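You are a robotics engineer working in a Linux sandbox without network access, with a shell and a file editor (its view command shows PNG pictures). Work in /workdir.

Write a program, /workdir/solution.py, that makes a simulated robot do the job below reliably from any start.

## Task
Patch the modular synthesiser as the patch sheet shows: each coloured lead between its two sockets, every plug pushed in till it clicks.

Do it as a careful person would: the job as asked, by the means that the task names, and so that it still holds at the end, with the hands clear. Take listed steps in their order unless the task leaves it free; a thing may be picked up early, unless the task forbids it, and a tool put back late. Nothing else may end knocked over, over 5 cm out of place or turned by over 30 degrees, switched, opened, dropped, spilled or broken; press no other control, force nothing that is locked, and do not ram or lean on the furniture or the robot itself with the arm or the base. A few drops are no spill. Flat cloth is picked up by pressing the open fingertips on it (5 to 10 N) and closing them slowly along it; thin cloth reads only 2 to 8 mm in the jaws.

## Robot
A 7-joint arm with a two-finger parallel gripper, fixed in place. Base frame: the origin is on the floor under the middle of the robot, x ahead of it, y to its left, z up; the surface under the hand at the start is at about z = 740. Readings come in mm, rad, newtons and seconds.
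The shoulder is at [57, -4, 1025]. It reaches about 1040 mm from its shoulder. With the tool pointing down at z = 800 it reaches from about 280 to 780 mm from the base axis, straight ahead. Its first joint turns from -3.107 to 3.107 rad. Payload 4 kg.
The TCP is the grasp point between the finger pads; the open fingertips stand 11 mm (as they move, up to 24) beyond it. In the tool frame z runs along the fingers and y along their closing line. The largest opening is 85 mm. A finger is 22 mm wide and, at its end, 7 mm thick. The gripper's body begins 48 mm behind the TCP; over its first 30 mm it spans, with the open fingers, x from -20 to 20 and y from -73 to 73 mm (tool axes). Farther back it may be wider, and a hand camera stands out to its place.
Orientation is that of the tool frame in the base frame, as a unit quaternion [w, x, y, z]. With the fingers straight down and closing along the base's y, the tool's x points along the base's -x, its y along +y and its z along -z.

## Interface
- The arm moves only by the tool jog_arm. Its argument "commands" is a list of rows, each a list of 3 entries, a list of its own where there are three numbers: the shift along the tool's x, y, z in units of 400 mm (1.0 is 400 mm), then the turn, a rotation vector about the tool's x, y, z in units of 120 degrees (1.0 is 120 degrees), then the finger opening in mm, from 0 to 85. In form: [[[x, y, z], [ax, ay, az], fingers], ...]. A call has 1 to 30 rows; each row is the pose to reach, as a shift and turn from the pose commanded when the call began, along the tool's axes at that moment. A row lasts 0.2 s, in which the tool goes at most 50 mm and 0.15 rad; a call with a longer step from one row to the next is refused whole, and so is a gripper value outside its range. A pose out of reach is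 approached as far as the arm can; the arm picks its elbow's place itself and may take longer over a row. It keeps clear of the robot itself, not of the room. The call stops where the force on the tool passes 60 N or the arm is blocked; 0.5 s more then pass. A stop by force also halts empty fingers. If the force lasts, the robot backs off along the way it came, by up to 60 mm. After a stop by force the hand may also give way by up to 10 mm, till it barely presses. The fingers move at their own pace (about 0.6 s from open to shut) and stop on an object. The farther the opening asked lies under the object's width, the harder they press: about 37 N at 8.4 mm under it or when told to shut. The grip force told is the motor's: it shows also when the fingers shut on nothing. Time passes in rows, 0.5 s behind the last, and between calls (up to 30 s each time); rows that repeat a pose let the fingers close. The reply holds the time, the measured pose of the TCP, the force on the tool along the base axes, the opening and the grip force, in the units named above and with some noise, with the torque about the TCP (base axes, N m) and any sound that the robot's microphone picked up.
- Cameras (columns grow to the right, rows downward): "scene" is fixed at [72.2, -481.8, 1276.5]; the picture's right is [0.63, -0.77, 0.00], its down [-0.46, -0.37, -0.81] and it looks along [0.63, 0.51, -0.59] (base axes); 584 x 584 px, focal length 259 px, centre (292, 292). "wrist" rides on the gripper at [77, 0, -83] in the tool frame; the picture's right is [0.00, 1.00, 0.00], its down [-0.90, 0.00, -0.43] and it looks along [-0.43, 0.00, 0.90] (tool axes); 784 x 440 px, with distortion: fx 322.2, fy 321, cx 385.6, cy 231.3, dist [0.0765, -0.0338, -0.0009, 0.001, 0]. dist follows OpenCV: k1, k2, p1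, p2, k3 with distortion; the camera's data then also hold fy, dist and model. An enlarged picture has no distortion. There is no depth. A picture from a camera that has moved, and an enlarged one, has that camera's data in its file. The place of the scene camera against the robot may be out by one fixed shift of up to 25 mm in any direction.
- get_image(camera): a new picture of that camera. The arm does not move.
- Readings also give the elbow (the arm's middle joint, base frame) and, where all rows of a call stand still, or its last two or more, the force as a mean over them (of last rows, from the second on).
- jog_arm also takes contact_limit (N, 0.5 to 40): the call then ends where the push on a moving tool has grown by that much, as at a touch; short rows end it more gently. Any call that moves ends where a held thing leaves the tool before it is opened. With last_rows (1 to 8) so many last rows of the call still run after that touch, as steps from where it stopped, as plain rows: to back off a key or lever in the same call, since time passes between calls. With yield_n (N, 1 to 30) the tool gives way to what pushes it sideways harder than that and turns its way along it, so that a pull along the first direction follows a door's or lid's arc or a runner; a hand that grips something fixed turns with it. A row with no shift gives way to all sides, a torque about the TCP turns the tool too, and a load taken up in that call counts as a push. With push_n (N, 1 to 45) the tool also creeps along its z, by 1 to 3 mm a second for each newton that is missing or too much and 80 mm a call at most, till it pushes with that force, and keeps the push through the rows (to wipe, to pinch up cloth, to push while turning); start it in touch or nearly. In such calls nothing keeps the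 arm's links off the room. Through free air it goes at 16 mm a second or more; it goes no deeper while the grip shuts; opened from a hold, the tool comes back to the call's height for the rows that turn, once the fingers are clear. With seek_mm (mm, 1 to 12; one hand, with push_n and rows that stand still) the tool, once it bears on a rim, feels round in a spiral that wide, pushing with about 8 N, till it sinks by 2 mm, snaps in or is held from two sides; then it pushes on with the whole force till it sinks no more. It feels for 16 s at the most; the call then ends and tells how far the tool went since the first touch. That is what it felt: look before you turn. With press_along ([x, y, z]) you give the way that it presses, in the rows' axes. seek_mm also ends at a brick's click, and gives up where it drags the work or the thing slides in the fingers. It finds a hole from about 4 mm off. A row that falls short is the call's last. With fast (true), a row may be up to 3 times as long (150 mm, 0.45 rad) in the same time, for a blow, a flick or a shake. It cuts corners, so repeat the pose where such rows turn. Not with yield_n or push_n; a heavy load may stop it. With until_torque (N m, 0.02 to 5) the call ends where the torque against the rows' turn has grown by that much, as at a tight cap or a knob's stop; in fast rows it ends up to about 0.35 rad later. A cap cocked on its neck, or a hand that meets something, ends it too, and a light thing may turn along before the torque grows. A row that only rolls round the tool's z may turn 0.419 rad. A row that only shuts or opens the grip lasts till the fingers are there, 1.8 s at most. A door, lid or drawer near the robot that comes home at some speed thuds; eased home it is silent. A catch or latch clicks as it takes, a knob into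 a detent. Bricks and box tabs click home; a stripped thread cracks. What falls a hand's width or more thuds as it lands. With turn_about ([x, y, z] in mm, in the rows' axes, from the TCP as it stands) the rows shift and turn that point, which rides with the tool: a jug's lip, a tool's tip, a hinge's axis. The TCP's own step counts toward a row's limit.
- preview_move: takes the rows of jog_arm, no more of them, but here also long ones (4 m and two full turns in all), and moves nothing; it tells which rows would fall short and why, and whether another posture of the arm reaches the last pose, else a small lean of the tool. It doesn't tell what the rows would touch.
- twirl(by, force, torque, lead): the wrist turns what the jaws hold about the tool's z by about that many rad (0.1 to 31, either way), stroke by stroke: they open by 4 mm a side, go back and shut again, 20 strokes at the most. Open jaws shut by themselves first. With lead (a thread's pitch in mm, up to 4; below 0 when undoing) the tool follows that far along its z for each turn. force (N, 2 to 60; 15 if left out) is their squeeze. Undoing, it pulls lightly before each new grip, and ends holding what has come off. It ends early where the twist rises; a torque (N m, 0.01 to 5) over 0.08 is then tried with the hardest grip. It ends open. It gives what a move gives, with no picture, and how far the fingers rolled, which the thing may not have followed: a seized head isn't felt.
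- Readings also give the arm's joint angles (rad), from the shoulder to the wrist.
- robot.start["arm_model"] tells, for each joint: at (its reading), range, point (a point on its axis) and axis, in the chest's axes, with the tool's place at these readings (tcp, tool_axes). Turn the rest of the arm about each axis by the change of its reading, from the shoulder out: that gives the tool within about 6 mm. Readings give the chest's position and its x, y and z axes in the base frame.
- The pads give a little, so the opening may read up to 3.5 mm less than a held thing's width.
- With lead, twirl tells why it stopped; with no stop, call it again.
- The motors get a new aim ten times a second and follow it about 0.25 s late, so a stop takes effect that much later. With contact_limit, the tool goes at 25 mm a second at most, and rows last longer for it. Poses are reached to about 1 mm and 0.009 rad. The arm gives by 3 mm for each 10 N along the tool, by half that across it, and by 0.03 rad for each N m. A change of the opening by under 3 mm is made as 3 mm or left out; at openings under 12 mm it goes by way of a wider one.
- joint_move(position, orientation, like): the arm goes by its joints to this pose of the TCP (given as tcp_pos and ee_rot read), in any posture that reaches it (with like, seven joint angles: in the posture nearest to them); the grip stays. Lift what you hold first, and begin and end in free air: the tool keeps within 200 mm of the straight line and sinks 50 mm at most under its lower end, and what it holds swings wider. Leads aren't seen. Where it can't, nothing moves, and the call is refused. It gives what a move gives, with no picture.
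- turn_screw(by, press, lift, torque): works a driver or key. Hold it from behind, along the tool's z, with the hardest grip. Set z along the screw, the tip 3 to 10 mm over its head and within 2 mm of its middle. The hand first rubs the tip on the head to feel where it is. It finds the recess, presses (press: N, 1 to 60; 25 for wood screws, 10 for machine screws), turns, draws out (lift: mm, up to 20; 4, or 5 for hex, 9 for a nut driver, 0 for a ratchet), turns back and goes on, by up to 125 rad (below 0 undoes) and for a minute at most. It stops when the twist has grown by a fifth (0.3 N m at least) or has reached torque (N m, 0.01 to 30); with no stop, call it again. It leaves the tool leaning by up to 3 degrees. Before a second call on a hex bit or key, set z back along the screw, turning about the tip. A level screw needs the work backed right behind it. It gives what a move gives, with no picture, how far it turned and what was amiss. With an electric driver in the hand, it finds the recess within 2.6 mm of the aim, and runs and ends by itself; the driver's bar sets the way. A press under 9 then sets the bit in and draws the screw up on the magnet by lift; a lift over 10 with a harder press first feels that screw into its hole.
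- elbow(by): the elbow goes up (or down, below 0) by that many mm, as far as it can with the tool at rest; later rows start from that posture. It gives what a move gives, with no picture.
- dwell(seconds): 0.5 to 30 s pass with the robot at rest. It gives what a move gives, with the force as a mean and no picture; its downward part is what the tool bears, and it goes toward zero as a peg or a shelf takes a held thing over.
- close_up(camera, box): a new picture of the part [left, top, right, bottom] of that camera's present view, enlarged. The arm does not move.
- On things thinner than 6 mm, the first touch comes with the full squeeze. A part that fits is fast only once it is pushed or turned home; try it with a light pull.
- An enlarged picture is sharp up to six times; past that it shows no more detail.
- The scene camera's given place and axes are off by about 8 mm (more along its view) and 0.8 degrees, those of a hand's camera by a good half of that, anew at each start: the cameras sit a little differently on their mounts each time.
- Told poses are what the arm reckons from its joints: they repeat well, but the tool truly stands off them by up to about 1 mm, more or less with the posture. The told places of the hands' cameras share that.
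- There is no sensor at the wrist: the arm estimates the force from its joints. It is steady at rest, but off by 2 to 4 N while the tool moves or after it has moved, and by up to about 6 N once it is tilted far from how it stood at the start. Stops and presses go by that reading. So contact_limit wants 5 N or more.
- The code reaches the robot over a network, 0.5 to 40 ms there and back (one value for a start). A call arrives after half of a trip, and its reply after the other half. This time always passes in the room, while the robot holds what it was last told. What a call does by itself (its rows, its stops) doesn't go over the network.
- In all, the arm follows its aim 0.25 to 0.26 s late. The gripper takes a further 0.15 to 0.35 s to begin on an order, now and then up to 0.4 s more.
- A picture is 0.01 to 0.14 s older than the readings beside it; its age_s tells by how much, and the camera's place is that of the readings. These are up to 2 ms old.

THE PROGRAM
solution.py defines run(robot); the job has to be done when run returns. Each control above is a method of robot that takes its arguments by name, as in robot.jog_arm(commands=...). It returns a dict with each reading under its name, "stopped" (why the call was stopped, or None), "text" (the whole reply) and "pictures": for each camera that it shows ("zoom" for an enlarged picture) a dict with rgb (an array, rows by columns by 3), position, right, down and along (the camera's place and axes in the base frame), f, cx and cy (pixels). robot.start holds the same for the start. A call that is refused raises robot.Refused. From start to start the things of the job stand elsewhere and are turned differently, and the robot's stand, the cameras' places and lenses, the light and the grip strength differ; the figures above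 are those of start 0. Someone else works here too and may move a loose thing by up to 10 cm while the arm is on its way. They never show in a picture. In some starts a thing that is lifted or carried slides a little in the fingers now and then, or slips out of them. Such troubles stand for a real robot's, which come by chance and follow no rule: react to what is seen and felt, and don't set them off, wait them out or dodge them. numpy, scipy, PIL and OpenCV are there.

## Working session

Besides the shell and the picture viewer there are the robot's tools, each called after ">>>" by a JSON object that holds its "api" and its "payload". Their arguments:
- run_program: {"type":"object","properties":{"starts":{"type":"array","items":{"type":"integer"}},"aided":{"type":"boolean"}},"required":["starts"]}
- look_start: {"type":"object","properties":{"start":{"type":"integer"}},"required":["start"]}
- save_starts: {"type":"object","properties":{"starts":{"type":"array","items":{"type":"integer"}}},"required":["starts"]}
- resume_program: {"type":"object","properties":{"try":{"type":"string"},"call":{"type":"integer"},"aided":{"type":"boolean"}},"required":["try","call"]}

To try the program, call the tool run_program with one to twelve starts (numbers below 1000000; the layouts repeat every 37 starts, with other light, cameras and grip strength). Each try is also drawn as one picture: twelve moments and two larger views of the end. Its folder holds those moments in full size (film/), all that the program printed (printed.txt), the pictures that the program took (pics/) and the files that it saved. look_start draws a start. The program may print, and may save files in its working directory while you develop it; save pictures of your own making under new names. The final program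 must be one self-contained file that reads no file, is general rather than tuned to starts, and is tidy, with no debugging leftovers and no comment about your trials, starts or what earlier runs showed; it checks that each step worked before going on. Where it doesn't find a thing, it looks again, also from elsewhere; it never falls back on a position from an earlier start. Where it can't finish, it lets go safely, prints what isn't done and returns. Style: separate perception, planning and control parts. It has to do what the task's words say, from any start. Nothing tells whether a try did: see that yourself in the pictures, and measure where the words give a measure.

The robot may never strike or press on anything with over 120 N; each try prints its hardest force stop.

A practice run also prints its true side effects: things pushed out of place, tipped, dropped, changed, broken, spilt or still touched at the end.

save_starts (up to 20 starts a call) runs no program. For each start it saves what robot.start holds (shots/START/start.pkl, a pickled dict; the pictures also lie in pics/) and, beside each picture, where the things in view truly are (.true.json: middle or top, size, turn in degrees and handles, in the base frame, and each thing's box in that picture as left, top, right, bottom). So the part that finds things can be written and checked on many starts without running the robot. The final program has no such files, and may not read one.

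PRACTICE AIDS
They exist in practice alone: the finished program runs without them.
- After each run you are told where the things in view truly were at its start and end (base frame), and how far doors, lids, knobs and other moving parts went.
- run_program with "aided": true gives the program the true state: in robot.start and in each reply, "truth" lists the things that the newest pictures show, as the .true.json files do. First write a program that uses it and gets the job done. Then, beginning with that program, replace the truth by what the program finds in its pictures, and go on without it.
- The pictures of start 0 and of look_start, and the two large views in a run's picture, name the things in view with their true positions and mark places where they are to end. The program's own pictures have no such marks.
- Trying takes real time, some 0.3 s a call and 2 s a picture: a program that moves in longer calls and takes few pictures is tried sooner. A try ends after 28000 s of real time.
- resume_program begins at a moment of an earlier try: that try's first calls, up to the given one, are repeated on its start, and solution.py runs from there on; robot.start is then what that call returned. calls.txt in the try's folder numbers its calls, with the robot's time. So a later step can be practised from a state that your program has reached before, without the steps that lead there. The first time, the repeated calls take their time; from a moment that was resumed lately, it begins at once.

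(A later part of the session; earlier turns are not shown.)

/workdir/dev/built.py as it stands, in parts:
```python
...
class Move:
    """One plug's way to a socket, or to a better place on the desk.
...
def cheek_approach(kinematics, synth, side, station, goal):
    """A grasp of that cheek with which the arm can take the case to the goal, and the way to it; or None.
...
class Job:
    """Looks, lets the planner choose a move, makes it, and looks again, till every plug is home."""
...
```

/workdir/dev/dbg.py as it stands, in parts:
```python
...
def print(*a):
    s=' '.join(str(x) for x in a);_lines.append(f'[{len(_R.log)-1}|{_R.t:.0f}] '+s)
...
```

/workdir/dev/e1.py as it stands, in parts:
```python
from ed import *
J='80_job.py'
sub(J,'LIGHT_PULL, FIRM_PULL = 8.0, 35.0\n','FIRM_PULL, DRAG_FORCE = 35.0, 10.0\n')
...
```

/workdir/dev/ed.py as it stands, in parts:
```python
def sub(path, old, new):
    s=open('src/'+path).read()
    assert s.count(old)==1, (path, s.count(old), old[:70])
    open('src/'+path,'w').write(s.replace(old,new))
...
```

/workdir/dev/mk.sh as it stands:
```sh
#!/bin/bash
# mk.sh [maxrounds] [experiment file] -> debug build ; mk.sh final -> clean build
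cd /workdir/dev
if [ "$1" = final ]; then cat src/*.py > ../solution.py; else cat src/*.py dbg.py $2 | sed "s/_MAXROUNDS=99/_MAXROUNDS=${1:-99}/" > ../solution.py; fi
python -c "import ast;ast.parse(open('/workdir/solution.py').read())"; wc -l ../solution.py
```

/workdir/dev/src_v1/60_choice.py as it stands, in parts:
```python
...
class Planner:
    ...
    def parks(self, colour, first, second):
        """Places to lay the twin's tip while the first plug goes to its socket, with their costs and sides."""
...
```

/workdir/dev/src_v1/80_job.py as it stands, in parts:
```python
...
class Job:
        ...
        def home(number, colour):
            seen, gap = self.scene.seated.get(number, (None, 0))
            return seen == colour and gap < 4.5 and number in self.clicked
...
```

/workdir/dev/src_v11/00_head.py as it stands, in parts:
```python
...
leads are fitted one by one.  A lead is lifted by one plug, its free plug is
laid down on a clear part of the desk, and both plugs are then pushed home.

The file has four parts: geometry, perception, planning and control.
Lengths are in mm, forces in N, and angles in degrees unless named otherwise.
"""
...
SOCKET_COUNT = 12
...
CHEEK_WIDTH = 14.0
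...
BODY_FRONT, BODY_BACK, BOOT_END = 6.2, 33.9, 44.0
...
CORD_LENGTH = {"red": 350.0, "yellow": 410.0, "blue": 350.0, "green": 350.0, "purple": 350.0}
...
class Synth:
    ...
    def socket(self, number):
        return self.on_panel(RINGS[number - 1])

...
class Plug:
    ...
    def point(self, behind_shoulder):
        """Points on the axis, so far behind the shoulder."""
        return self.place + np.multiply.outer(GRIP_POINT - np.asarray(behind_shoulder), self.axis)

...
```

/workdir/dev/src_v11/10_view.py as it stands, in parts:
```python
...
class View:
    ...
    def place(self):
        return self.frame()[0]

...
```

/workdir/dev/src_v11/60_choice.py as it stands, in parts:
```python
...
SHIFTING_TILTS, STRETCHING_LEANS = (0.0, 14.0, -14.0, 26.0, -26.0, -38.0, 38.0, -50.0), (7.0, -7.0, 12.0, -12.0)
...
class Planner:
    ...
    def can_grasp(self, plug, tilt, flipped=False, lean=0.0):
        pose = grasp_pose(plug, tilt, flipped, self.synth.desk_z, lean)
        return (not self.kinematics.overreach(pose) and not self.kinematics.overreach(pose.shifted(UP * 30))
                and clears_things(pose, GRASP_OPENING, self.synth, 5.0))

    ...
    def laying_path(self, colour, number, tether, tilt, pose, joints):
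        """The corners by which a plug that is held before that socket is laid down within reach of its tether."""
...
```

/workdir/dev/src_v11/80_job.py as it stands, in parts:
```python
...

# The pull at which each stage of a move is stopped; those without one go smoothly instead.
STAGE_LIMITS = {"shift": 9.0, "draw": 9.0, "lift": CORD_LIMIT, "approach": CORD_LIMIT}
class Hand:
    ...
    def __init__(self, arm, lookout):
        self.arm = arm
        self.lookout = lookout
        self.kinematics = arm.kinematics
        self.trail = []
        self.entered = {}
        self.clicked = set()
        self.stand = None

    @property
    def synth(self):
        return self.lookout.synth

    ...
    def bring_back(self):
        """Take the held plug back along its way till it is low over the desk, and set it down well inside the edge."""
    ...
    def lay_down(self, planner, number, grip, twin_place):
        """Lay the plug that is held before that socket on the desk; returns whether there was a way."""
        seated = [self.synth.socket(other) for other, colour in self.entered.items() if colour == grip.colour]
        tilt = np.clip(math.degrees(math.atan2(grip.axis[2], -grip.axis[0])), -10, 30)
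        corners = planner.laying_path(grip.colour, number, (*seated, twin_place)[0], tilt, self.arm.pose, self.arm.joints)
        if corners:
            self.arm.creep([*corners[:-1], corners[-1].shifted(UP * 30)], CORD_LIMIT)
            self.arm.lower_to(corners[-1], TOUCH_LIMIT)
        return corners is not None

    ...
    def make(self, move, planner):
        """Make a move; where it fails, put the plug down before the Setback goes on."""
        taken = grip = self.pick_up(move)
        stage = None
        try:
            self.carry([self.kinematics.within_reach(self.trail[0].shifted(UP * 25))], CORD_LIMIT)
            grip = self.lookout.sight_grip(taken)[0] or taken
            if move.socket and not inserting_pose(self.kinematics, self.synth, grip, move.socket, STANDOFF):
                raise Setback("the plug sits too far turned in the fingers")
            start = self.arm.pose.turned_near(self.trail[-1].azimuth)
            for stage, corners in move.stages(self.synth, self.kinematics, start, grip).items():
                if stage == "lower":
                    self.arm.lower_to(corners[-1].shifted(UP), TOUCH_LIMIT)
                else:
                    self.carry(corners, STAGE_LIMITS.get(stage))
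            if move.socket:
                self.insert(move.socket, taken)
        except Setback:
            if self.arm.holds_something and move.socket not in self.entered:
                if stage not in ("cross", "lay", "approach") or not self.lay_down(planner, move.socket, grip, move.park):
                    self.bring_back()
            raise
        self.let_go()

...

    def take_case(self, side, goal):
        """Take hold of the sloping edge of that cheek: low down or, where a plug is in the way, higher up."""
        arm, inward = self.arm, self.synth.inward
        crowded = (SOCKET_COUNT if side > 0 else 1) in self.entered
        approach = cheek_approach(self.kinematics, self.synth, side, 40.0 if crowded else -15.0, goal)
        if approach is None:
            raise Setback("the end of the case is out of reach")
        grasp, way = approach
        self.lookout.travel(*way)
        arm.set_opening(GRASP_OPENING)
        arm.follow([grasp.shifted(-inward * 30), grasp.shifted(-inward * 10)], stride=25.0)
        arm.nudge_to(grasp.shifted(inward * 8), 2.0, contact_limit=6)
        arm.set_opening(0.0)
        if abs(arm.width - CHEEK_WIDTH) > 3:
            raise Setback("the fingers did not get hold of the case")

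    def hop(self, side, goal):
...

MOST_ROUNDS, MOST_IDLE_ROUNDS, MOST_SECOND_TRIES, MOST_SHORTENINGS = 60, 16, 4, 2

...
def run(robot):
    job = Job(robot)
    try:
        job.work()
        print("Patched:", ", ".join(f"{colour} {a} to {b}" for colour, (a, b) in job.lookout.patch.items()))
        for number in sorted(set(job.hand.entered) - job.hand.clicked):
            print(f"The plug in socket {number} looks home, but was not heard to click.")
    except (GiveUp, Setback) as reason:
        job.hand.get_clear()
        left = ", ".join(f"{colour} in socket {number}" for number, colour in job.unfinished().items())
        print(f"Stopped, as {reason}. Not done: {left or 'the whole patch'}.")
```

View /workdir/dev/o.png

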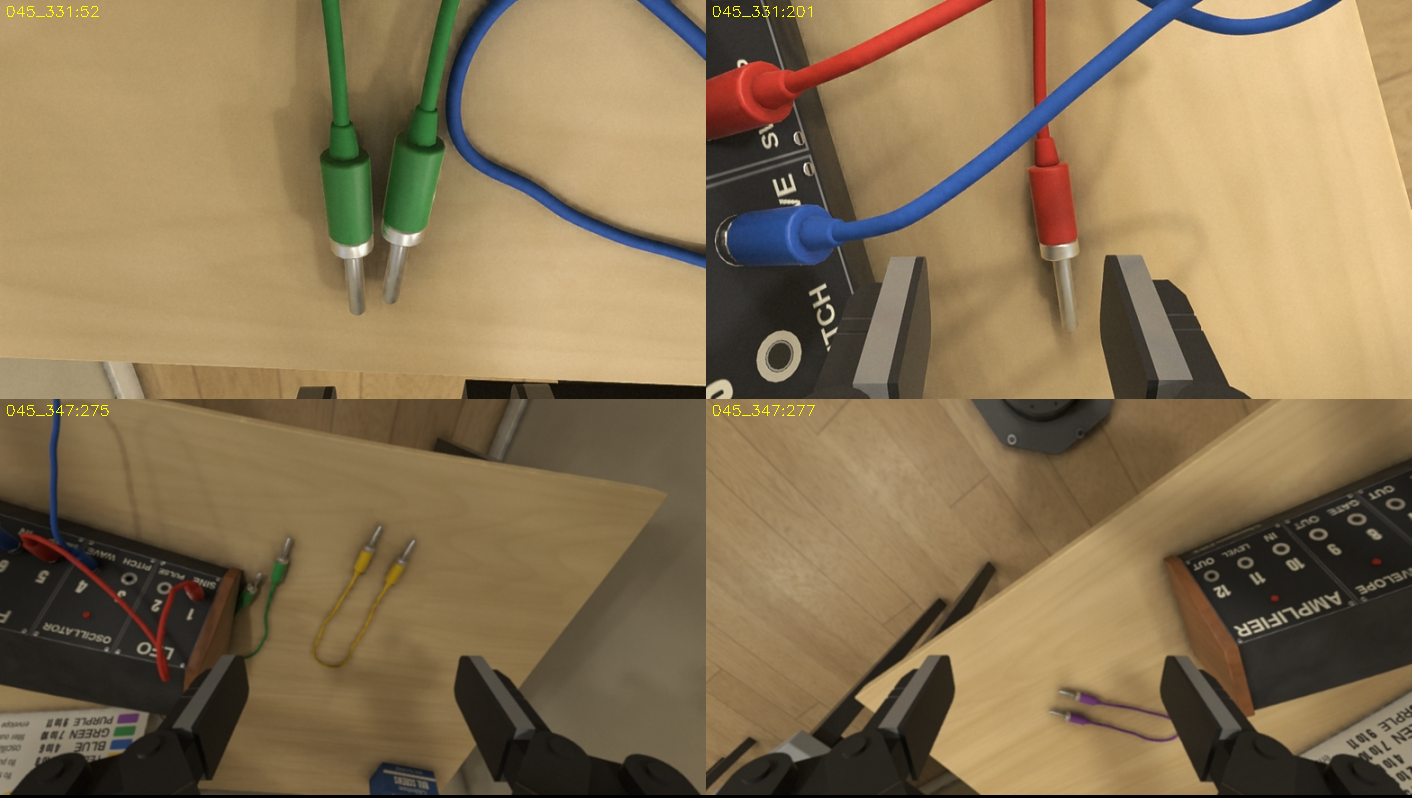

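```bash
cd /workdir/dev; cat src/60_choice.py
```

```text
# =============================================================================
# Planning: which plug goes where next
# =============================================================================

INSERTING_TILTS, STRETCHING_TILTS = (18.0, 22.0, 14.0, 27.0), (32.0, 37.0)
SHIFTING_TILTS, STRETCHING_LEANS = (0.0, 14.0, -14.0, 26.0, -26.0, -38.0, 38.0, -50.0), (7.0, -7.0, 12.0, -12.0)
LOOP_FRONT = 185.0
SHIFT_COST = 3.5

# A cord that lies round a foot of the case is left with so much slack.  The foot is set so far outside its
# loop; for that the case goes back by no more than so much, and slides a short way if that will do.
LOOP_SLACK, FOOT_CLEARANCE, ROOM_BEHIND = 55.0, 25.0, 75.0
SHORT_SLIDE, LONG_SLIDE = 18, 60

# A twin touches down so much nearer to the first socket than the cord is long, and the cord then springs
# back.  It comes to rest (so far aside of that socket, turned so far from the sockets' way) when it is laid
# on the side to which the cord bends, and when it is laid against the bend.
PARK_SLACK = 100.0
TWIN_WITH_BEND, TWIN_AGAINST_BEND = (185.0, 66.0), (115.0, 83.0)

# Places beside a plug, as (behind the shoulder, aside): between the jaws, under the fingers, and the room
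# that a laid plug wants.
JAW_PRINT = grid(np.arange(6, 33, 2), (-12, -10, -8, 8, 10, 12))
FINGER_PRINT = grid(np.arange(6, 37, 2), (-25, -22, -19, -16, -13, -10, 10, 13, 16, 19, 22, 25))
PLUG_ROOM = grid(np.arange(-40, 71, 4), np.arange(-36, 37, 4))


def beside(plug, pattern):
    return plug.point(pattern[:, 0]) + heading(plug.azimuth + 90) * pattern[:, 1:]


def cheapest(options, most=None):
    """The (cost, option) pairs whose cost is finite, the cheapest first."""
    return sorted((option for option in options if option[0] < math.inf), key=lambda option: option[0])[:most]


@dataclass(frozen=True)
class Parking:
    """A way to begin a lead: its first socket, and the side, place and room for the twin."""
    socket: int
    side: int
    spot: np.ndarray
    room: np.ndarray


class History:
    """What has been tried: the plugs and hops that failed, each lead's shifts, and the parkings by socket and side."""

    def __init__(self):
        self.failures = []
        self.case_slips = 0
        self.shifts = collections.Counter()
        self.parks = collections.Counter()

    def note(self, move, synth):
        if move.socket is None:
            self.shifts[move.plug.colour] += 1
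        elif move.park is not None:
            self.parks[move.socket, np.sign(synth.desk_coordinates(move.park)[0] - RINGS[move.socket - 1, 0])] += 1


def bend_side(plug, twin):
    """The side (1 right, -1 left) to which the cord bends, as seen along the plug."""
    return math.copysign(1, (twin.place - plug.place) @ heading(plug.azimuth - 90))


class Planner:
    """Chooses the next move in a scene. Costs are in no unit; 1 is a small drawback."""

    def __init__(self, scene, patch, kinematics, history):
        self.scene, self.synth = scene, scene.synth
        self.patch = patch
        self.kinematics = kinematics
        self.history = history
        self.waiting = frozenset(colour for colour in patch if len(self.free_sockets(colour)) == 2)
        for name in ("inserting_tilts", "parkings", "lead_cost", "first_cost", "order_cost"):
            setattr(self, name, functools.lru_cache(maxsize=None)(getattr(self, name)))

    def free_sockets(self, colour):
        return [number for number in self.patch[colour] if number not in self.scene.seated]

    def pairs(self, colour):
        """Each loose plug of that lead, with the other one (or itself, where there is none)."""
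        plugs = self.scene.loose[colour]
        return list(zip(plugs, plugs[::-1]))

    # ---- single plugs

    def can_grasp(self, plug, tilt, flipped=False, lean=0.0):
        pose = grasp_pose(plug, tilt, flipped, self.synth.desk_z, lean)
        return (not self.kinematics.overreach(pose) and not self.kinematics.overreach(pose.shifted(UP * 30))
                and clears_things(pose, GRASP_OPENING, self.synth, 5.0))

    def shifting_grasps(self, plug):
        """The (tilt, flipped, lean) with which a plug can be taken, leaning only where it must."""
        def possible(leans):
            return [(tilt, flipped, lean) for lean, tilt, flipped in itertools.product(leans, SHIFTING_TILTS, (False, True))
                    if self.can_grasp(plug, tilt, flipped, lean)]

        return possible((0.0,)) or possible(STRETCHING_LEANS)

    def inserting_tilts(self, colour, number):
        """The tilts with which a plug may be taken off the desk for that socket, with some reach to spare."""
        def reaches(tilt):
            grip = level.in_tool(grasp_pose(level, tilt, False, 0))
            return not any(self.kinematics.overreach(holding(grip, self.synth.plug_at(number, colour, gap)))
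                           for gap in (-12, STANDOFF))

        level = lying_plug(colour, np.zeros(3), 0, 0)
        tilts = list(filter(reaches, INSERTING_TILTS)) or filter(reaches, STRETCHING_TILTS)
        return sorted(tilts, key=lambda tilt: not reaches(tilt - 3))

    def grasping_tilts(self, plug, number):
        return [tilt for tilt in self.inserting_tilts(plug.colour, number) if self.can_grasp(plug, tilt)]

    def last_moves(self, plug, number):
        """The moves of a lead's second plug to its socket, turning it so that the cord does not wind round it."""
        first = next(other for other in self.patch[plug.colour] if other != number)
        side = math.copysign(90, self.synth.desk_coordinates(plug.place)[0] - RINGS[first - 1, 0])
        turn = side + wrap(self.synth.azimuth - plug.azimuth - side)
        goal = self.synth.plug_at(number, plug.colour, STANDOFF)
        return [Move(plug, tilt, False, goal, turn, number) for tilt in self.grasping_tilts(plug, number)[:3]]

    def gets_home(self, plug, number):
        return any(rehearsed(move, self.synth, self.kinematics) for move in self.last_moves(plug, number)[:2])

    def lying_there(self, colour, waiting):
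        """The other leads that lie as they were seen, once only these are still waiting."""
        return [other for other in self.patch if other != colour and (other in waiting or other not in self.waiting)]

    def grasp_cost(self, plug, waiting):
        """For what lies between the jaws and under the fingers."""
        others = self.lying_there(plug.colour, waiting)
        points = beside(plug, FINGER_PRINT)
        return (0.5 * max(0.0, BODY_RADIUS + 1 - self.scene.plug_distance(points, [plug]))
                + 20 * self.scene.covered(points, others).mean()
                + 30 * self.scene.covered(beside(plug, JAW_PRINT), others).mean())

    def resting_cost(self, plug, number):
        """For a plug that is to be laid there and picked up again for that socket, other leads apart."""
        ends = plug.point([-PIN_LENGTH, BOOT_END])
        edge, case = self.scene.edge_margin(ends).min(), self.synth.case_distance(ends).min()
        if edge < 10 or case < 25:
            return math.inf
        strays = [lying_plug(plug.colour, plug.place + heading(way) * 25, plug.azimuth + turn, self.synth.desk_z)
                  for way, turn in ((0, 20), (90, -20), (180, -20), (270, 20))]
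        awkward = sum(not self.grasping_tilts(stray, number) for stray in strays)
        return max(0.0, 55 - edge) / 10 + max(0.0, 55 - case) / 15 + 1.2 * awkward

    def crowding_cost(self, colour, room, waiting):
        """For laying a plug in that room, among leads of which these are still on the desk and the rest fitted."""
        right, front, _ = self.synth.desk_coordinates(room).T
        cost = 25 * self.scene.covered(room, self.lying_there(colour, waiting)).mean()
        for other in set(self.patch) - {colour} - waiting:
            low, high = sorted(RINGS[np.array(self.patch[other]) - 1, 0])
            cost += 12 * np.mean((right > low - 15) & (right < high + 15) & (front < LOOP_FRONT))
        return cost

    def laying_cost(self, plug, number):
        return self.resting_cost(plug, number) + self.crowding_cost(plug.colour, beside(plug, PLUG_ROOM), self.waiting)

    # ---- the order of the leads

    def parkings(self, colour, bend):
        """The ways to lay the twin of a lead whose cord bends to that side, with their costs."""
        synth, options = self.synth, []
        for (first, second), side in itertools.product(itertools.permutations(self.patch[colour]), (1, -1)):
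            right = RINGS[first - 1, 0]
            touch = right + side * (CORD_LENGTH[colour] - PARK_SLACK)
            front = np.clip(self.scene.edge_margin(synth.on_desk((touch, 0, 0))) - 75, 50, 100)
            aside, turn = TWIN_WITH_BEND if side == bend else TWIN_AGAINST_BEND
            twin = lying_plug(colour, synth.on_desk((right + side * aside, 42 + 0.75 * front, 0)),
                              synth.azimuth - side * turn, synth.desk_z)
            room = synth.on_desk(grid(np.linspace(right + side * (aside - 65), touch + side * 15, 40),
                                      front + np.arange(-30, 61, 4), (0,)))
            cost = (min(self.resting_cost(twin, second), 12.0) + 4.0 * (not self.gets_home(twin, second))
                    + 3.0 * (side * (second - first) < 0) + 1.0 * (side != bend) + 6.0 * self.history.parks[first, side])
            options.append((cost, Parking(first, side, synth.on_desk((touch, front, 0)), room)))
        return options

    def parking_costs(self, colour, bend, waiting):
        """The ways to lay the twin among the leads, of which these are still on the desk."""
        return [(cost + self.crowding_cost(colour, parking.room, waiting), parking)
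                for cost, parking in self.parkings(colour, bend)]

    def lead_cost(self, colour, other):
        """For fitting a lead while the other is on the desk: for lifting it from under that, or burying that."""
        low, high = sorted(RINGS[np.array(self.patch[colour]) - 1, 0])
        loop = self.synth.on_desk(grid(np.arange(low - 15, high + 16, 3), np.arange(30, LOOP_FRONT, 3), (0,)))
        return min(self.scene.covered(loop, [other]).sum() / 25, 6.0) + 8.0 * self.scene.lies_under(colour, other)

    def first_cost(self, colour, waiting):
        """The cost of fitting the waiting leads, this one first and the rest in their best order."""
        rest = waiting - {colour}
        own = min((cost + self.grasp_cost(plug, rest) + SHIFT_COST * (not self.grasping_tilts(plug, parking.socket))
                   for plug, twin in self.pairs(colour)
                   for cost, parking in self.parking_costs(colour, bend_side(plug, twin), rest)), default=0.0)
        return own + sum(self.lead_cost(colour, other) for other in rest) + self.order_cost(rest)

    def order_cost(self, waiting):
        return min((self.first_cost(colour, waiting) for colour in waiting), default=0.0)

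    def lead_order(self):
        """The waiting leads, the best one to begin with first."""
        failed = [plug.colour for plug in self.history.failures[-4:]]
        return sorted(self.waiting, key=lambda colour: (
            self.first_cost(colour, self.waiting) + 3.0 * max(0, failed.count(colour) - 1), colour))

    # ---- moves

    def draws(self, twin):
        """The places, the best first, to which a plug may be drawn to get its cord out from under the case."""
        entries = self.scene.entries(twin.colour)
        if not entries:
            return [None]
        middle = np.mean(entries, axis=0)
        core = np.clip(middle, (70 - CASE_HALF_WIDTH, 70 - CASE_BACK, 0), (CASE_HALF_WIDTH - 70, CASE_FRONT - 70, 0))
        outward = azimuth_of(self.synth.desk_axes @ (middle - core))
        return [twin.point(BOOT_END) + heading(outward + turn) * CORD_LENGTH[twin.colour] * share + UP * 110
                for share, turn in ((0.8, 0), (0.8, -25), (0.8, 25), (0.55, 0))]

    def first_moves(self, plug, twin, bend):
        """The moves that begin a lead with that plug, with their costs."""
        turn, draws = wrap(self.synth.azimuth - plug.azimuth), self.draws(twin)
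        for cost, parking in self.parking_costs(plug.colour, bend, self.waiting):
            goal = self.synth.plug_at(parking.socket, plug.colour, STANDOFF)
            for (i, tilt), (j, draw) in itertools.product(enumerate(self.grasping_tilts(plug, parking.socket)[:2]),
                                                          enumerate(draws)):
                yield cost + 0.5 * (i + j), Move(plug, tilt, False, goal, turn, parking.socket, twin, parking.spot, draw)

    def inserting_moves(self, plug, twin, bend):
        """The moves of a plug straight to a socket, with their costs."""
        sockets = self.free_sockets(plug.colour)
        if len(sockets) == 2:
            return list(self.first_moves(plug, twin, bend))
        return [(0.3 * i + max(0.0, abs(move.turn) - 130) / 15, move)
                for i, move in enumerate(self.last_moves(plug, sockets[0]))]

    def moves_to(self, plug, goals):
        """Moves of the plug to these (cost, goal) on the desk, with their costs."""
        number = self.free_sockets(plug.colour)[0]
        grasps = self.shifting_grasps(plug)
        goals = [(cost, goal) for cost, goal in goals if grasps and self.scene.edge_margin(goal.place) > 30
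                 and self.scene.plug_distance(goal.point([-PIN_LENGTH, 0, GRIP_POINT, BOOT_END]), [plug]) > 32]
        for cost, goal in cheapest((cost + self.laying_cost(goal, number), goal) for cost, goal in goals):
            usable = itertools.islice((grasp for grasp in grasps if self.can_grasp(goal, *grasp[:2])), 3)
            yield [(cost + 0.5 * rank, Move(plug, tilt, flipped, goal, wrap(goal.azimuth - plug.azimuth), lean=lean))
                   for rank, (tilt, flipped, lean) in enumerate(usable)]

    def shifting_goals(self, plug):
        """Places near a plug at which it could be picked up for a socket, with their costs."""
        colour = plug.colour
        anchors = [self.synth.socket(number) for number in self.patch[colour] if number in self.scene.seated]
        for distance, way, turn in grid((60, 110, 160, 230), np.arange(0, 360, 30), (0, -40, 40, -80, 80)):
            goal = lying_plug(colour, plug.place + heading(way) * distance, plug.azimuth + turn, self.synth.desk_z)
            tethered = all(np.linalg.norm(goal.point(BOOT_END) - anchor) < CORD_LENGTH[colour] - 60 for anchor in anchors)
            if tethered and self.can_grasp(goal, INSERTING_TILTS[1]):
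                yield SHIFT_COST + 2.5 * self.history.shifts[colour] + (distance - 60) / 60 + abs(turn) / 50, goal

    def best_shift(self, plug, twin, bound):
        """The move to a better place that costs least with the move to a socket after it, if under the bound."""
        best, bend, found = (bound, None), bend_side(plug, twin), 0
        for moves in itertools.islice(self.moves_to(plug, self.shifting_goals(plug)), 50):
            if moves and moves[0][0] < best[0] and found < 6:
                goal = moves[0][1].goal
                sequel, _ = self.first_possible(self.inserting_moves(goal, twin, bend), best[0] - moves[0][0], 4)
                cost, move = self.first_possible(moves, best[0] - sequel) if sequel < math.inf else (sequel, None)
                if move:
                    best, found = (cost + sequel, move), found + 1
        return best if best[1] else (math.inf, None)

    def first_possible(self, moves, bound=math.inf, most=24):
        """The cheapest of the moves under the bound that the arm gets through, with its cost."""
        for cost, move in cheapest(moves, most):
            move = rehearsed(move, self.synth, self.kinematics) if cost < bound else None
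            if move:
                return cost, move
        return math.inf, None

    def best_move(self, colour):
        """The best move of a plug of that lead, or None."""
        options = []
        for plug, twin in self.pairs(colour):
            failures = sum(np.linalg.norm(failed.place - plug.place) < 20 for failed in self.history.failures)
            own = self.grasp_cost(plug, self.waiting) + 2.0 * failures
            cost, move = self.first_possible(self.inserting_moves(plug, twin, bend_side(plug, twin)))
            options.append((own + cost + 2.0 * failures, move, own, plug, twin))
        best = min((option[:2] for option in options), key=lambda option: option[0], default=(math.inf, None))
        for _, _, own, plug, twin in options:
            if best[0] > own + SHIFT_COST:
                cost, shift = self.best_shift(plug, twin, best[0] - own)
                best = (own + cost, shift) if shift else best
        return best[1]

    def next_move(self):
        """The best move towards beginning a lead, or None."""
        return next(filter(None, map(self.best_move, self.lead_order())), None)

    def laying_path(self, colour, number, tether, tilt, pose, joints):
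        """The corners by which a plug that is held before that socket is laid down within reach of its tether."""
        synth, ends = self.synth, []
        for aside, front, turn in grid((0, -50, 50, -100, 100, -170, 170), (90, 115, 140), (0, -30, 30, -60, 60)):
            spot = synth.on_desk((RINGS[number - 1, 0] + aside, front, 0))
            goal = lying_plug(colour, spot, synth.azimuth + turn, synth.desk_z)
            if tether is None or 100 < np.linalg.norm(spot - tether) < CORD_LENGTH[colour] - 50:
                cost = self.laying_cost(goal, number) + abs(aside) / 60 + abs(turn) / 40
                for more_tilt in (0, 15, 30):
                    end = grasp_pose(goal, tilt + more_tilt, False, synth.desk_z).shifted(UP * 3)
                    if not self.kinematics.overreach(end):
                        ends.append((cost + more_tilt / 15, end.turned_near(pose.azimuth)))
        for _, end in cheapest(ends, 24):
            corners = [self.kinematics.within_reach(corner.at_height(synth.desk_z + CARRY_HEIGHT))
                       for corner in (pose, end)] + [end]
            path = fine_path(self.kinematics, pose, corners, 40)[1:]
            if clear_path(synth, path) and self.kinematics.follow(joints, path):
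                return corners
        return None

    # ---- the case

    def shortening_move(self, colour, side):
        """A move that takes up most of the slack of a cord that lies round that foot of the case, or None."""
        foot, plugs = self.synth.foot(side), self.scene.loose[colour]
        slack = CORD_LENGTH[colour] - LOOP_SLACK - sum(math.dist(plug.point(BOOT_END), foot) for plug in plugs)
        moves = []
        for plug, twin in self.pairs(colour) if slack > 30 else []:
            way, length = azimuth_of(plug.place - foot), math.dist(plug.place, foot)
            apart = math.copysign(1, wrap(way - azimuth_of(twin.place - foot)))
            own, goals = self.grasp_cost(plug, self.waiting), []
            for swing, share, turn in grid(np.arange(0, 91, 10), (1, 0.75, 0.5), (1, 0.5)):
                goal = lying_plug(colour, foot + heading(way + apart * swing) * (length + slack * share),
                                  way + apart * swing * turn, self.synth.desk_z)
                swept = np.linspace(foot, np.linspace(plug.place, goal.point(-PIN_LENGTH), 30), 60).reshape(-1, 3)
                others = self.scene.covered(swept, self.lying_there(colour, self.waiting)).mean()
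                goals.append((own + swing / 25 + 8 * (1 - share) + 60 * others, goal))
            moves += itertools.chain(*itertools.islice(self.moves_to(plug, goals), 10))
        return self.first_possible(moves)[1]

    def hop_goals(self, side, most_slide):
        """The stands, with their costs, to which a hop by that end may go: with no front foot put in a loop of cord.

        A swing is easier than a slide, and a push than a pull, as the inner finger bears only on the cheek's lip.
        """
        synth = self.synth
        ends = [plug.point([-PIN_LENGTH, 0, BOOT_END]) for plugs in self.scene.loose.values() for plug in plugs]
        ends = np.vstack([synth.on_desk((0, LOOP_FRONT, 0)), *ends])
        loops = [loop for loop in map(self.scene.hidden_loop, self.waiting) if loop is not None]
        round_foot = grid(np.arange(-40, 41, 4), np.arange(-40, 41, 4), (0,))
        for drawn, back in grid(np.arange(-most_slide, most_slide + 1, 3), np.arange(-72, 73, 4)):
            goal = synth.moved(side, drawn, back)
            if all(distance_outside(loop, goal.foot(side)) > FOOT_CLEARANCE
                   and distance_outside(loop, goal.foot(-side)) > min(distance_outside(loop, synth.foot(-side)) - 5, 15)
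                   for loop in loops):
                effort = max(-0.7 * drawn, (1.3 + 2 * self.history.case_slips) * drawn) + 0.1 * abs(back)
                crowding = np.minimum(synth.case_distance(ends), 40) - goal.case_distance(ends)
                cords = self.scene.covered(goal.foot(-side) + round_foot, self.waiting).mean()
                yield effort + 0.1 * max(0.0, crowding.max()) ** 2 + 500 * cords, goal

    def best_hop(self, sides, stand, weight, most_slide=LONG_SLIDE):
        """The (side, goal) of a hop by one of those ends, or None; the weight is for staying near that stand."""
        options = [(cost + weight * goal.distance_from(stand), (side, goal))
                   for side in sides for cost, goal in self.hop_goals(side, most_slide)
                   if stand.desk_coordinates(goal.foot(side, FOOT_BACK))[1] > FOOT_BACK - ROOM_BEHIND]
        return cheapest(options)[0][1] if options else None
```

```bash
cd /workdir/dev; cat src/40_scene.py src/34_desk.py src/30_sheet.py; python - <<'E'
import ast,re,glob
src=''.join(open(f).read() for f in sorted(glob.glob('src/*.py')))
t=ast.parse(src)
names=set()
for n in ast.walk(t):
    if isinstance(n,(ast.FunctionDef,ast.ClassDef)): names.add(n.name)
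for n in t.body:
    if isinstance(n,ast.Assign):
        for x in ast.walk(n.targets[0]):
            if isinstance(x,ast.Name): names.add(x.id)
    if isinstance(n,(ast.Import,ast.ImportFrom)):
        for a in n.names: names.add(a.asname or a.name)
print('unused',[n for n in names if len(re.findall(r'\b'+n+r'\b',src))<2])
attrs=set(re.findall(r'self\.(\w+) =',src))
print('attrs',[a for a in attrs if len(re.findall(r'\.'+a+r'\b',src))<2])
for f in ast.walk(t):
    if isinstance(f,ast.FunctionDef):
        st={};ld=set()
        for x in ast.walk(f):
            if isinstance(x,ast.Name): (ld.add(x.id) if isinstance(x.ctx,ast.Load) else st.setdefault(x.id,x.lineno))
        un=[k for k in st if k not in ld and k!='_']+[a.arg for a in f.args.args if a.arg not in ld and a.arg!='self']
        if un: print(f.name,un)
print([(i+1,len(l)) for i,l in enumerate(src.splitlines()) if len(l)>120])
E
```

```text
# =============================================================================
# Perception: the whole scene
# =============================================================================

# So near to the case a cord may be lost in its shadow.
SHADOW_WIDTH = 22


@dataclass(frozen=True)
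class Scene:
    """What a round of looks has shown: the colours in the sockets, the loose plugs, and maps of the cords."""
    synth: Synth
    edge: tuple
    seated: dict
    loose: dict
    maps: dict

    @staticmethod
    def seen_in(views, synth, seated, edge=None):
        loose = {}
        for colour in LEAD_CHROMA:
            plugs = distinct_plugs([found for view in views for found in loose_plugs(view, synth, colour)])
            loose[colour] = plugs[:2 - list(seated.values()).count(colour)]
        if edge is None:
            inside = [plug.place for plugs in loose.values() for plug in plugs]
            edge = front_edge(views, synth, np.array([synth.on_desk((0, 100, 0)), *inside]))
        return Scene(synth, edge, seated, loose, lead_maps(views, synth))

    def edge_margin(self, points):
        """How far the points lie inside the desk's front edge."""
        return (self.edge[0] - np.asarray(points)) @ self.edge[1]

    def covered(self, points, colours):
        """For each point, how far leads of those colours lie there."""
        right, front, _ = self.synth.desk_coordinates(points).T
        rows = np.clip((front - DESK_FRONT[0]) / DESK_CELL + 0.5, 0, len(DESK_FRONT) - 1).astype(int)
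        columns = np.clip((right - DESK_RIGHT[0]) / DESK_CELL + 0.5, 0, len(DESK_RIGHT) - 1).astype(int)
        return sum((self.maps[colour][rows, columns] for colour in colours), np.zeros(len(rows)))

    def cord_middle(self, colour):
        """The middle, in desk coordinates, of what shows of that lead; or None."""
        cells = desk_grid(0.0)[self.maps[colour] > 0.5]
        return np.median(cells, axis=0) if len(cells) > 10 else None

    def plug_distance(self, points, ignored):
        """The least level distance from the points to the axis of a loose plug."""
        stations = np.linspace(-PIN_LENGTH, BOOT_END, 20)
        axes = [plug.point(stations) for plugs in self.loose.values() for plug in plugs
                if not any(plug is other for other in ignored)]
        if not axes:
            return math.inf
        return np.linalg.norm((np.vstack(axes)[:, None] - points)[..., :2], axis=-1).min()

    def lies_under(self, colour, other):
        """Whether the other lead crosses over this one, which then shows in two pieces there."""
        masks = [(self.maps[name] > 0.4).astype(np.uint8) for name in (colour, other)]
        meetings = cv2.dilate(cv2.dilate(masks[0], disc(2)) & cv2.dilate(masks[1], disc(2)), disc(4))
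        count, labels = cv2.connectedComponents(meetings)
        pieces = np.zeros(2)
        for label in range(1, count):
            pieces += [cv2.connectedComponents(mask * (labels == label))[0] for mask in masks]
        return pieces[0] > pieces[1]

    def entries(self, colour, margin=10):
        """The places, in desk coordinates, where a cord of that colour comes within that margin of the case."""
        half, front = CASE_HALF_WIDTH + margin, CASE_FRONT + margin
        corners = [(-half, -CASE_BACK, 0), (-half, front, 0), (half, front, 0), (half, -CASE_BACK, 0)]
        ring = np.vstack([np.linspace(a, b, int(math.dist(a, b))) for a, b in zip(corners, corners[1:])])
        shown = np.flatnonzero(self.covered(self.synth.on_desk(ring), [colour]) > 0.4)
        return [ring[run].mean(axis=0) for run in np.split(shown, np.flatnonzero(np.diff(shown) > 6) + 1)
                if len(run) > 1]

    def hidden_loop(self, colour):
        """The likely outline of a lead whose cord runs under the case and out again; or None.

        Both strands are taken to run on as they go in, and to meet in a curve as long as the rest of the cord.
        """
        places = self.synth.desk_coordinates(np.reshape([plug.place for plug in self.loose[colour]], (-1, 3)))
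        pairs = (list(itertools.permutations(self.entries(colour), 2))
                 or list(itertools.permutations(self.entries(colour, SHADOW_WIDTH), 2)))
        if len(places) < 2 or not pairs:
            return None
        ends = np.array(min(pairs, key=lambda pair: sum(map(math.dist, places, pair))))
        strands = (ends - places) * (1, 1, 0)
        lengths = np.linalg.norm(strands, axis=1, keepdims=True)
        hidden = CORD_LENGTH[colour] + 2 * (BOOT_END - GRIP_POINT) - lengths.sum()
        ahead = (ends - ends.mean(axis=0)) @ unit(strands.sum(axis=0))
        t = np.linspace(0, 1, 21)
        weights = np.column_stack([math.comb(5, k) * t ** k * (1 - t) ** (5 - k) for k in range(6)])
        corners = [ends + strands / lengths * np.maximum(reach - ahead, 0)[:, None] for reach in range(0, 200, 2)]
        curves = [weights @ [ends[0], first, first, last, last, ends[1]] for first, last in corners]
        curve = min(curves, key=lambda points: abs(np.linalg.norm(np.diff(points, axis=0), axis=1).sum() - hidden))
        return cv2.convexHull(self.synth.on_desk(np.vstack([places, curve]))[:, :2].astype(np.float32))

    def ringed_foot(self, colour, leeway):
        """The side (1 right, -1 left, else 0) of the front foot round which that cord may lie."""
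        loop = self.hidden_loop(colour)
        return next((side for side in (1, -1)
                     if loop is not None and distance_outside(loop, self.synth.foot(side)) < leeway), 0)


def distance_outside(outline, point):
    return -cv2.pointPolygonTest(outline, (float(point[0]), float(point[1])), True)


# =============================================================================
# Perception: the desk
# =============================================================================

DESK_CELL = 2.0
DESK_RIGHT, DESK_FRONT = np.arange(-660, 661, DESK_CELL), np.arange(-220, 401, DESK_CELL)


def desk_grid(height):
    """The desk coordinates of the cells of a map, at that height."""
    right, front = np.meshgrid(DESK_RIGHT, DESK_FRONT)
    return np.stack([right, front, np.full_like(right, height)], axis=-1)


def hidden_by_synth(view, synth, points):
    """Whether the case, or the room that seated plugs take, lies between the camera and the points."""
    points = np.asarray(points)
    rise = np.arange(4.0, CASE_HEIGHT, 8).reshape(-1, *[1] * points.ndim)
    line = points + (view.place - points) * rise / np.maximum(view.place[2] - points[..., 2:], 1)
    along, slope, outward = np.moveaxis((line - synth.origin) @ synth.panel_axes, -1, 0)
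    seated = (np.abs(along) < MODULE_EDGES[-1]) & (np.abs(slope) < 9) & (outward < BODY_BACK)
    return np.any((synth.case_distance(line) < 2) | seated, axis=0)


def well_seen(view, synth, points):
    """Whether the points of the desk are in the picture, unhidden, and not seen at a slant."""
    sight = view.place - points
    steep = sight[..., 2] > 0.55 * np.linalg.norm(sight, axis=-1)
    return view.shows(points, border=4) & steep & ~hidden_by_synth(view, synth, points)


def front_edge(views, synth, inside):
    """The desk's front edge, as a point on it and its outward normal.

    It is the line beyond the inside points along which all views show a step.
    """
    cells = synth.on_desk(desk_grid(0.0))
    steps, seen = 0.0, 0.0
    for view in views:
        shown = view.shows(cells, border=6)
        shade = cv2.GaussianBlur(np.log(view.sample(view.grey, cells) + 8), (0, 0), sigmaX=4, sigmaY=0.7)
        steps = steps + shown * np.minimum(np.abs(np.gradient(shade, axis=0)) / 0.04, 1)
        seen = seen + shown
    inside = synth.desk_coordinates(inside)
    columns = np.arange(len(DESK_RIGHT))
    best = (0.45, 0.0, inside[:, 1].max())
    for slope in np.arange(-0.3, 0.3, 0.004):
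        fronts = np.arange((inside[:, 1] - slope * inside[:, 0]).max() - 10, DESK_FRONT[-1], DESK_CELL)
        rows = np.rint((fronts[:, None] + slope * DESK_RIGHT - DESK_FRONT[0]) / DESK_CELL).astype(int)
        within = (rows >= 0) & (rows < len(DESK_FRONT))
        rows = rows * within
        support = (steps[rows, columns] * within).sum(axis=1) / ((seen[rows, columns] * within).sum(axis=1) + 100)
        if len(fronts):
            best = max(best, (support.max(), slope, fronts[support.argmax()]))
    _, slope, front = best
    return synth.on_desk((0, front, 0)), synth.desk_axes @ unit((-slope, 1, 0))


def lead_maps(views, synth):
    """For each colour, a map of the desk of where it shows; each cell is taken from the nearest view of it."""
    cells = synth.on_desk(desk_grid(3.0))
    coarse = cells[::4, ::4]
    nearness = []
    for view in views:
        seen = cv2.resize(well_seen(view, synth, coarse).astype(np.float32), cells.shape[1::-1]) > 0.9
        seen &= blur(view.sample(view.grey, cells), 4) > 0.35 * np.percentile(view.grey, 75)
        nearness.append(seen / np.linalg.norm(cells - view.place, axis=-1))
    nearest, seen = np.argmax(nearness, axis=0), np.max(nearness, axis=0) > 0
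    return {colour: seen * np.choose(nearest, [view.sample(view.colour(colour), cells) for view in views])
            for colour in LEAD_CHROMA}


# =============================================================================
# Perception: the patch sheet
# =============================================================================

def ink_dots(view):
    """Round spots of ink on a light ground: their pixels and radii."""
    dark = blur(view.rgb.min(axis=2).astype(np.float32), 0.7)
    paper = cv2.morphologyEx(dark, cv2.MORPH_CLOSE, disc(14))
    depth = cv2.distanceTransform((dark < 0.62 * paper).astype(np.uint8), cv2.DIST_L2, 5)
    dots = peaks(blur(depth, 1.0), 5, 2.0, 400)
    return dots.astype(float), depth[dots[:, 1], dots[:, 0]]


def even_rows(dots, radii):
    """Rows of one dot for each socket, alike in size and evenly spaced."""
    for first, second in itertools.permutations(range(len(dots)), 2):
        pitch = np.linalg.norm(dots[second] - dots[first])
        if not 3 < pitch / radii[first] < 7:
            continue
        row = [first, second]
        while len(row) < SOCKET_COUNT and 0.6 < radii[row[-1]] / radii[row[-2]] < 1.6:
            recent = row[-3:]
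            step = (dots[recent[-1]] - dots[recent[0]]) / (len(recent) - 1)
            misses = np.linalg.norm(dots - dots[row[-1]] - step, axis=1)
            if misses.min() > 0.2 * pitch:
                break
            row.append(int(misses.argmin()))
        if len(row) == SOCKET_COUNT:
            yield dots[row]


def ink_colour(chroma):
    """The lead whose colour this is, measured from the paper; None for black."""
    if np.linalg.norm(chroma) < 0.4:
        return None
    return max(LEAD_CHROMA, key=lambda name: unit(np.subtract(LEAD_CHROMA[name], GREY_CHROMA)) @ chroma)


def read_sheet(view, synth):
    """The two sockets of each colour, from the sheet's drawing of the socket row, or None."""
    soft = blur(view.rgb.astype(np.float32), 1.2)
    paper = cv2.morphologyEx(soft, cv2.MORPH_CLOSE, disc(14))
    chroma = chroma_of(soft) - chroma_of(paper)
    for row in even_rows(*ink_dots(view)):
        left, right = view.rays(row[[0, -1]])
        if (right - left) @ synth.desk_axes[:, 0] < 0:
            continue
        patch = {}
        for number, (x, y) in enumerate(row.astype(int), start=1):
            patch.setdefault(ink_colour(chroma[y, x]), []).append(number)
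        patch.pop(None, None)
        if patch and all(len(sockets) == 2 for sockets in patch.values()):
            return {colour: tuple(sockets) for colour, sockets in patch.items()}
    return None
unused []
attrs []
[(1557, 124), (1637, 121), (1689, 121), (1716, 122), (2306, 122), (2424, 121)]
```

```bash
cd /workdir/dev; python - <<'E'
from ed import *
f='60_choice.py'
sub(f,'''            return [(tilt, flipped, lean) for lean, tilt, flipped in itertools.product(leans, SHIFTING_TILTS, (False, True))
                    if self.can_grasp(plug, tilt, flipped, lean)]
''','''            grasps = itertools.product(leans, SHIFTING_TILTS, (False, True))
            return [(tilt, flipped, lean) for lean, tilt, flipped in grasps
                    if self.can_grasp(plug, tilt, flipped, lean)]
''')
sub(f,'''                    + 3.0 * (side * (second - first) < 0) + 1.0 * (side != bend) + 6.0 * self.history.parks[first, side])
''','''                    + 3.0 * (side * (second - first) < 0) + 1.0 * (side != bend)
                    + 6.0 * self.history.parks[first, side])
''')
sub(f,'''                yield cost + 0.5 * (i + j), Move(plug, tilt, False, goal, turn, parking.socket, twin, parking.spot, draw)
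''','''                move = Move(plug, tilt, False, goal, turn, parking.socket, twin, parking.spot, draw)
                yield cost + 0.5 * (i + j), move
''')
sub(f,'''            tethered = all(np.linalg.norm(goal.point(BOOT_END) - anchor) < CORD_LENGTH[colour] - 60 for anchor in anchors)
''','''            tethered = all(math.dist(goal.point(BOOT_END), anchor) < CORD_LENGTH[colour] - 60 for anchor in anchors)
''')
sub(f,"options.append((own + cost + 2.0 * failures, move, own, plug, twin))","options.append((own + cost + 3.0 * failures, move, own, plug, twin))")
f='80_job.py'
sub(f,'''        seated = [self.synth.socket(other) for other, colour in self.entered.items() if colour == grip.colour]
''','''        seated = (self.synth.socket(other) for other, colour in self.entered.items() if colour == grip.colour)
''')
sub(f,'''        corners = planner.laying_path(grip.colour, number, (*seated, twin_place)[0], tilt, self.arm.pose, self.arm.joints)
''','''        tether = next(seated, twin_place)
        corners = planner.laying_path(grip.colour, number, tether, tilt, self.arm.pose, self.arm.joints)
''')
sub(f,'''                if stage not in ("cross", "lay", "approach") or not self.lay_down(planner, move.socket, grip, move.park):
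                    self.bring_back()
''','''                near_panel = stage in ("cross", "lay", "approach")
                if not (near_panel and self.lay_down(planner, move.socket, grip, move.park)):
                    self.bring_back()
''')
sub(f,'''    def take_case(self, side, goal):
        """Take hold of the sloping edge of that cheek: low down or, where a plug is in the way, higher up."""
        arm, inward = self.arm, self.synth.inward
        crowded = (SOCKET_COUNT if side > 0 else 1) in self.entered
        approach = cheek_approach(self.kinematics, self.synth, side, 40.0 if crowded else -15.0, goal)
''','''    def take_case(self, side, goal):
        """Take hold of the sloping edge of that cheek: low down or, where a plug is in the way, higher up."""
        arm, inward = self.arm, self.synth.inward
        stations = HIGH_STATIONS if (SOCKET_COUNT if side > 0 else 1) in self.entered else LOW_STATIONS
        station = stations[self.missed_cheeks % len(stations)]
        approach = cheek_approach(self.kinematics, self.synth, side, station, goal)
''')
sub(f,'''        if abs(arm.width - CHEEK_WIDTH) > 3:
''','''        if abs(arm.width - CHEEK_WIDTH) > 3:
            self.missed_cheeks += 1
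''')
sub(f,'''        self.stand = None

''','''        self.stand = None
        self.missed_cheeks = 0

''')
sub(f,'''# The pull at which each stage''','''# How far up its slope a cheek of the case is taken; after a miss, at the next place.
LOW_STATIONS, HIGH_STATIONS = (-15.0, 5.0, -15.0), (40.0, 60.0, 28.0)

# The pull at which each stage''')
sub(f,"MOST_SHORTENINGS = 60, 16, 4, 2","MOST_SHORTENINGS = 60, 16, 5, 2")
sub(f,"    except (GiveUp, Setback) as reason:\n","    except Exception as reason:\n")
sub(f,'''        print(f"Stopped, as {reason}. Not done''','''        print(f"Stopped: {reason}. Not done''')
sub('00_head.py','''laid down on a clear part of the desk, and both plugs are then pushed home.
''','''laid down on a clear part of the desk, and both plugs are then pushed home.
Where a cord lies round a foot of the case, that end of the case is first
tipped and set down outside the loop.
''')
E
tail -c 200 src/00_head.py | cat -A | tail -4; head -4 src/10_view.py | cat -A; cat src/10_view.py | sed -n 1,133p
```

```text
    def in_base(self, pose):$
        return Plug(self.colour, pose.to_base(self.place), pose.axes @ self.axis)$
$
$
# =============================================================================$
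# Perception: pictures and colours$
# =============================================================================$
$
# =============================================================================
# Perception: pictures and colours
# =============================================================================

# Colours as (log red/green, log blue/green), measured from the desk's wood.
LEAD_CHROMA = {"red": (0.88, 0.08), "yellow": (0.07, -1.0), "blue": (-0.55, 0.87),
               "green": (-0.85, -0.30), "purple": (0.40, 0.95)}
GREY_CHROMA = (-0.13, 0.27)
USUAL_WOOD_CHROMA = (0.20, -0.36)


def chroma_of(rgb):
    logs = np.log(rgb.astype(np.float32) + 8)
    return np.stack([logs[..., 0] - logs[..., 1], logs[..., 2] - logs[..., 1]], axis=-1)


def blur(image, sigma):
    return cv2.GaussianBlur(image, (0, 0), sigma)


def disc(radius):
    return cv2.getStructuringElement(cv2.MORPH_ELLIPSE, (2 * radius + 1, 2 * radius + 1))


def peaks(response, radius, floor, most):
    """The (column, row) of the strongest local maxima."""
    rows, columns = np.nonzero((response >= cv2.dilate(response, disc(radius))) & (response > floor))
    order = np.argsort(-response[rows, columns])[:most]
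    return np.column_stack([columns[order], rows[order]])


class Calibration:
    """What is learnt about the hand camera: its mounting error and colour cast."""

    def __init__(self):
        self.mount = np.zeros(6)
        self.wood = np.array(USUAL_WOOD_CHROMA, np.float32)

    def learn_wood(self, views, synth):
        right, front = np.meshgrid(np.arange(-300, 301, 6.0), np.arange(40, 141, 6.0))
        points = synth.on_desk(np.stack([right, front, 0 * right], axis=-1))
        samples = np.vstack([view.sample(view.rgb, points)[view.shows(points)] for view in views])
        samples = samples[samples.mean(axis=1) > 60]
        if len(samples) > 200:
            self.wood = np.median(chroma_of(samples), axis=0)


class View:
    """A picture of the hand camera, with the geometry to measure in it."""

    def __init__(self, picture, calibration):
        self.rgb = np.ascontiguousarray(picture["rgb"])
        self.calibration = calibration
        self.told_place = np.array(picture["position"], float)
        u, _, vt = np.linalg.svd(np.column_stack([picture["right"], picture["down"], picture["along"]]))
        self.told_axes = u @ vt
        self.focal = np.array([picture["f"], picture.get("fy", picture["f"])], float)
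        self.centre = np.array([picture["cx"], picture["cy"]], float)
        self.distortion = np.array(picture.get("dist", np.zeros(5)), float)
        self.size = np.array(self.rgb.shape[1::-1])
        self._colour_maps = {}

    def frame(self, mount=None):
        mount = self.calibration.mount if mount is None else mount
        return self.told_place + self.told_axes @ mount[:3], self.told_axes @ turn_matrix(mount[3:])

    @property
    def place(self):
        return self.frame()[0]

    def project(self, points, mount=None):
        place, axes = self.frame(mount)
        local = (np.asarray(points) - place) @ axes
        depth = np.maximum(local[..., 2], 1e-3)
        x, y = local[..., 0] / depth, local[..., 1] / depth
        k1, k2, p1, p2, k3 = self.distortion
        r2 = np.minimum(x * x + y * y, 2.4)
        radial = 1 + r2 * (k1 + r2 * (k2 + r2 * k3))
        bent = np.stack([x * radial + 2 * p1 * x * y + p2 * (r2 + 2 * x * x),
                         y * radial + 2 * p2 * x * y + p1 * (r2 + 2 * y * y)], axis=-1)
        return np.clip(bent * self.focal + self.centre, -1e4, 1e4)

    def rays(self, pixels):
        matrix = np.array([[self.focal[0], 0, self.centre[0]], [0, self.focal[1], self.centre[1]], [0, 0, 1]])
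        flat = cv2.undistortPoints(np.asarray(pixels, float).reshape(-1, 1, 2), matrix, self.distortion)
        rays = np.column_stack([flat.reshape(-1, 2), np.ones(len(flat))]) @ self.frame()[1].T
        return rays / np.linalg.norm(rays, axis=1, keepdims=True)

    def at_height(self, pixels, z):
        """Where the pixels' rays meet the level z."""
        rays = self.rays(pixels)
        return self.place + rays * ((z - self.place[2]) / np.minimum(rays[:, 2], -1e-3))[:, None]

    def shows(self, points, border=2):
        pixels = self.project(points)
        return np.all((pixels >= border) & (pixels <= self.size - 1 - border), axis=-1)

    def mm_per_pixel(self, point):
        return np.linalg.norm(point - self.place) / self.focal[0]

    def sample(self, image, points):
        """The image's values at a grid of points in space; zero outside the picture."""
        pixels = self.project(points).astype(np.float32)
        return cv2.remap(image, pixels[..., 0], pixels[..., 1], cv2.INTER_LINEAR)

    def _map(self, name, make):
        key = (name, tuple(self.calibration.wood))
        if key not in self._colour_maps:
            self._colour_maps[key] = make().astype(np.float32)
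        return self._colour_maps[key]

    @property
    def grey(self):
        return self._map("grey", lambda: self.rgb.mean(axis=2))

    @property
    def chroma(self):
        return self._map("chroma", lambda: chroma_of(blur(self.rgb.astype(np.float32), 0.6)) - self.calibration.wood)

    def colour(self, name):
        """For each pixel, from 0 to 1, how far it has the colour of that lead."""
        def make():
            plain = np.array(GREY_CHROMA if name in ("blue", "purple") else (0.0, 0.0))
            span = np.array(LEAD_CHROMA[name]) - plain
            offset = (self.chroma - plain) / (span @ span)
            share, aside = offset @ span, np.abs(offset @ (-span[1], span[0]))
            return np.clip((share - 0.15) / 0.6, 0, 1) * np.clip((0.52 * share + 0.05 - aside) / 0.12, 0, 1)
        return self._map(name, make)

    def shade(self, name):
        """For each pixel, how dark it is in the channel in which that lead is darkest."""
        channel = np.argmin((LEAD_CHROMA[name][0] + USUAL_WOOD_CHROMA[0], 0, LEAD_CHROMA[name][1]))
        return self._map(("shade", channel), lambda: -np.log(blur(self.rgb[..., channel].astype(np.float32), 0.6) + 25))
```

```bash
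cd /workdir/dev; cat >> dbg.py <<'E'
_w=Job.work
def _w2(j):
    try: _w(j)
    except (GiveUp,Setback): raise
    except Exception: print(_tb.format_exc());raise
Job.work=_w2
E
./mk.sh; awk 'length>120' src/*.py | wc -l
```

```text
2760 ../solution.py
0
```

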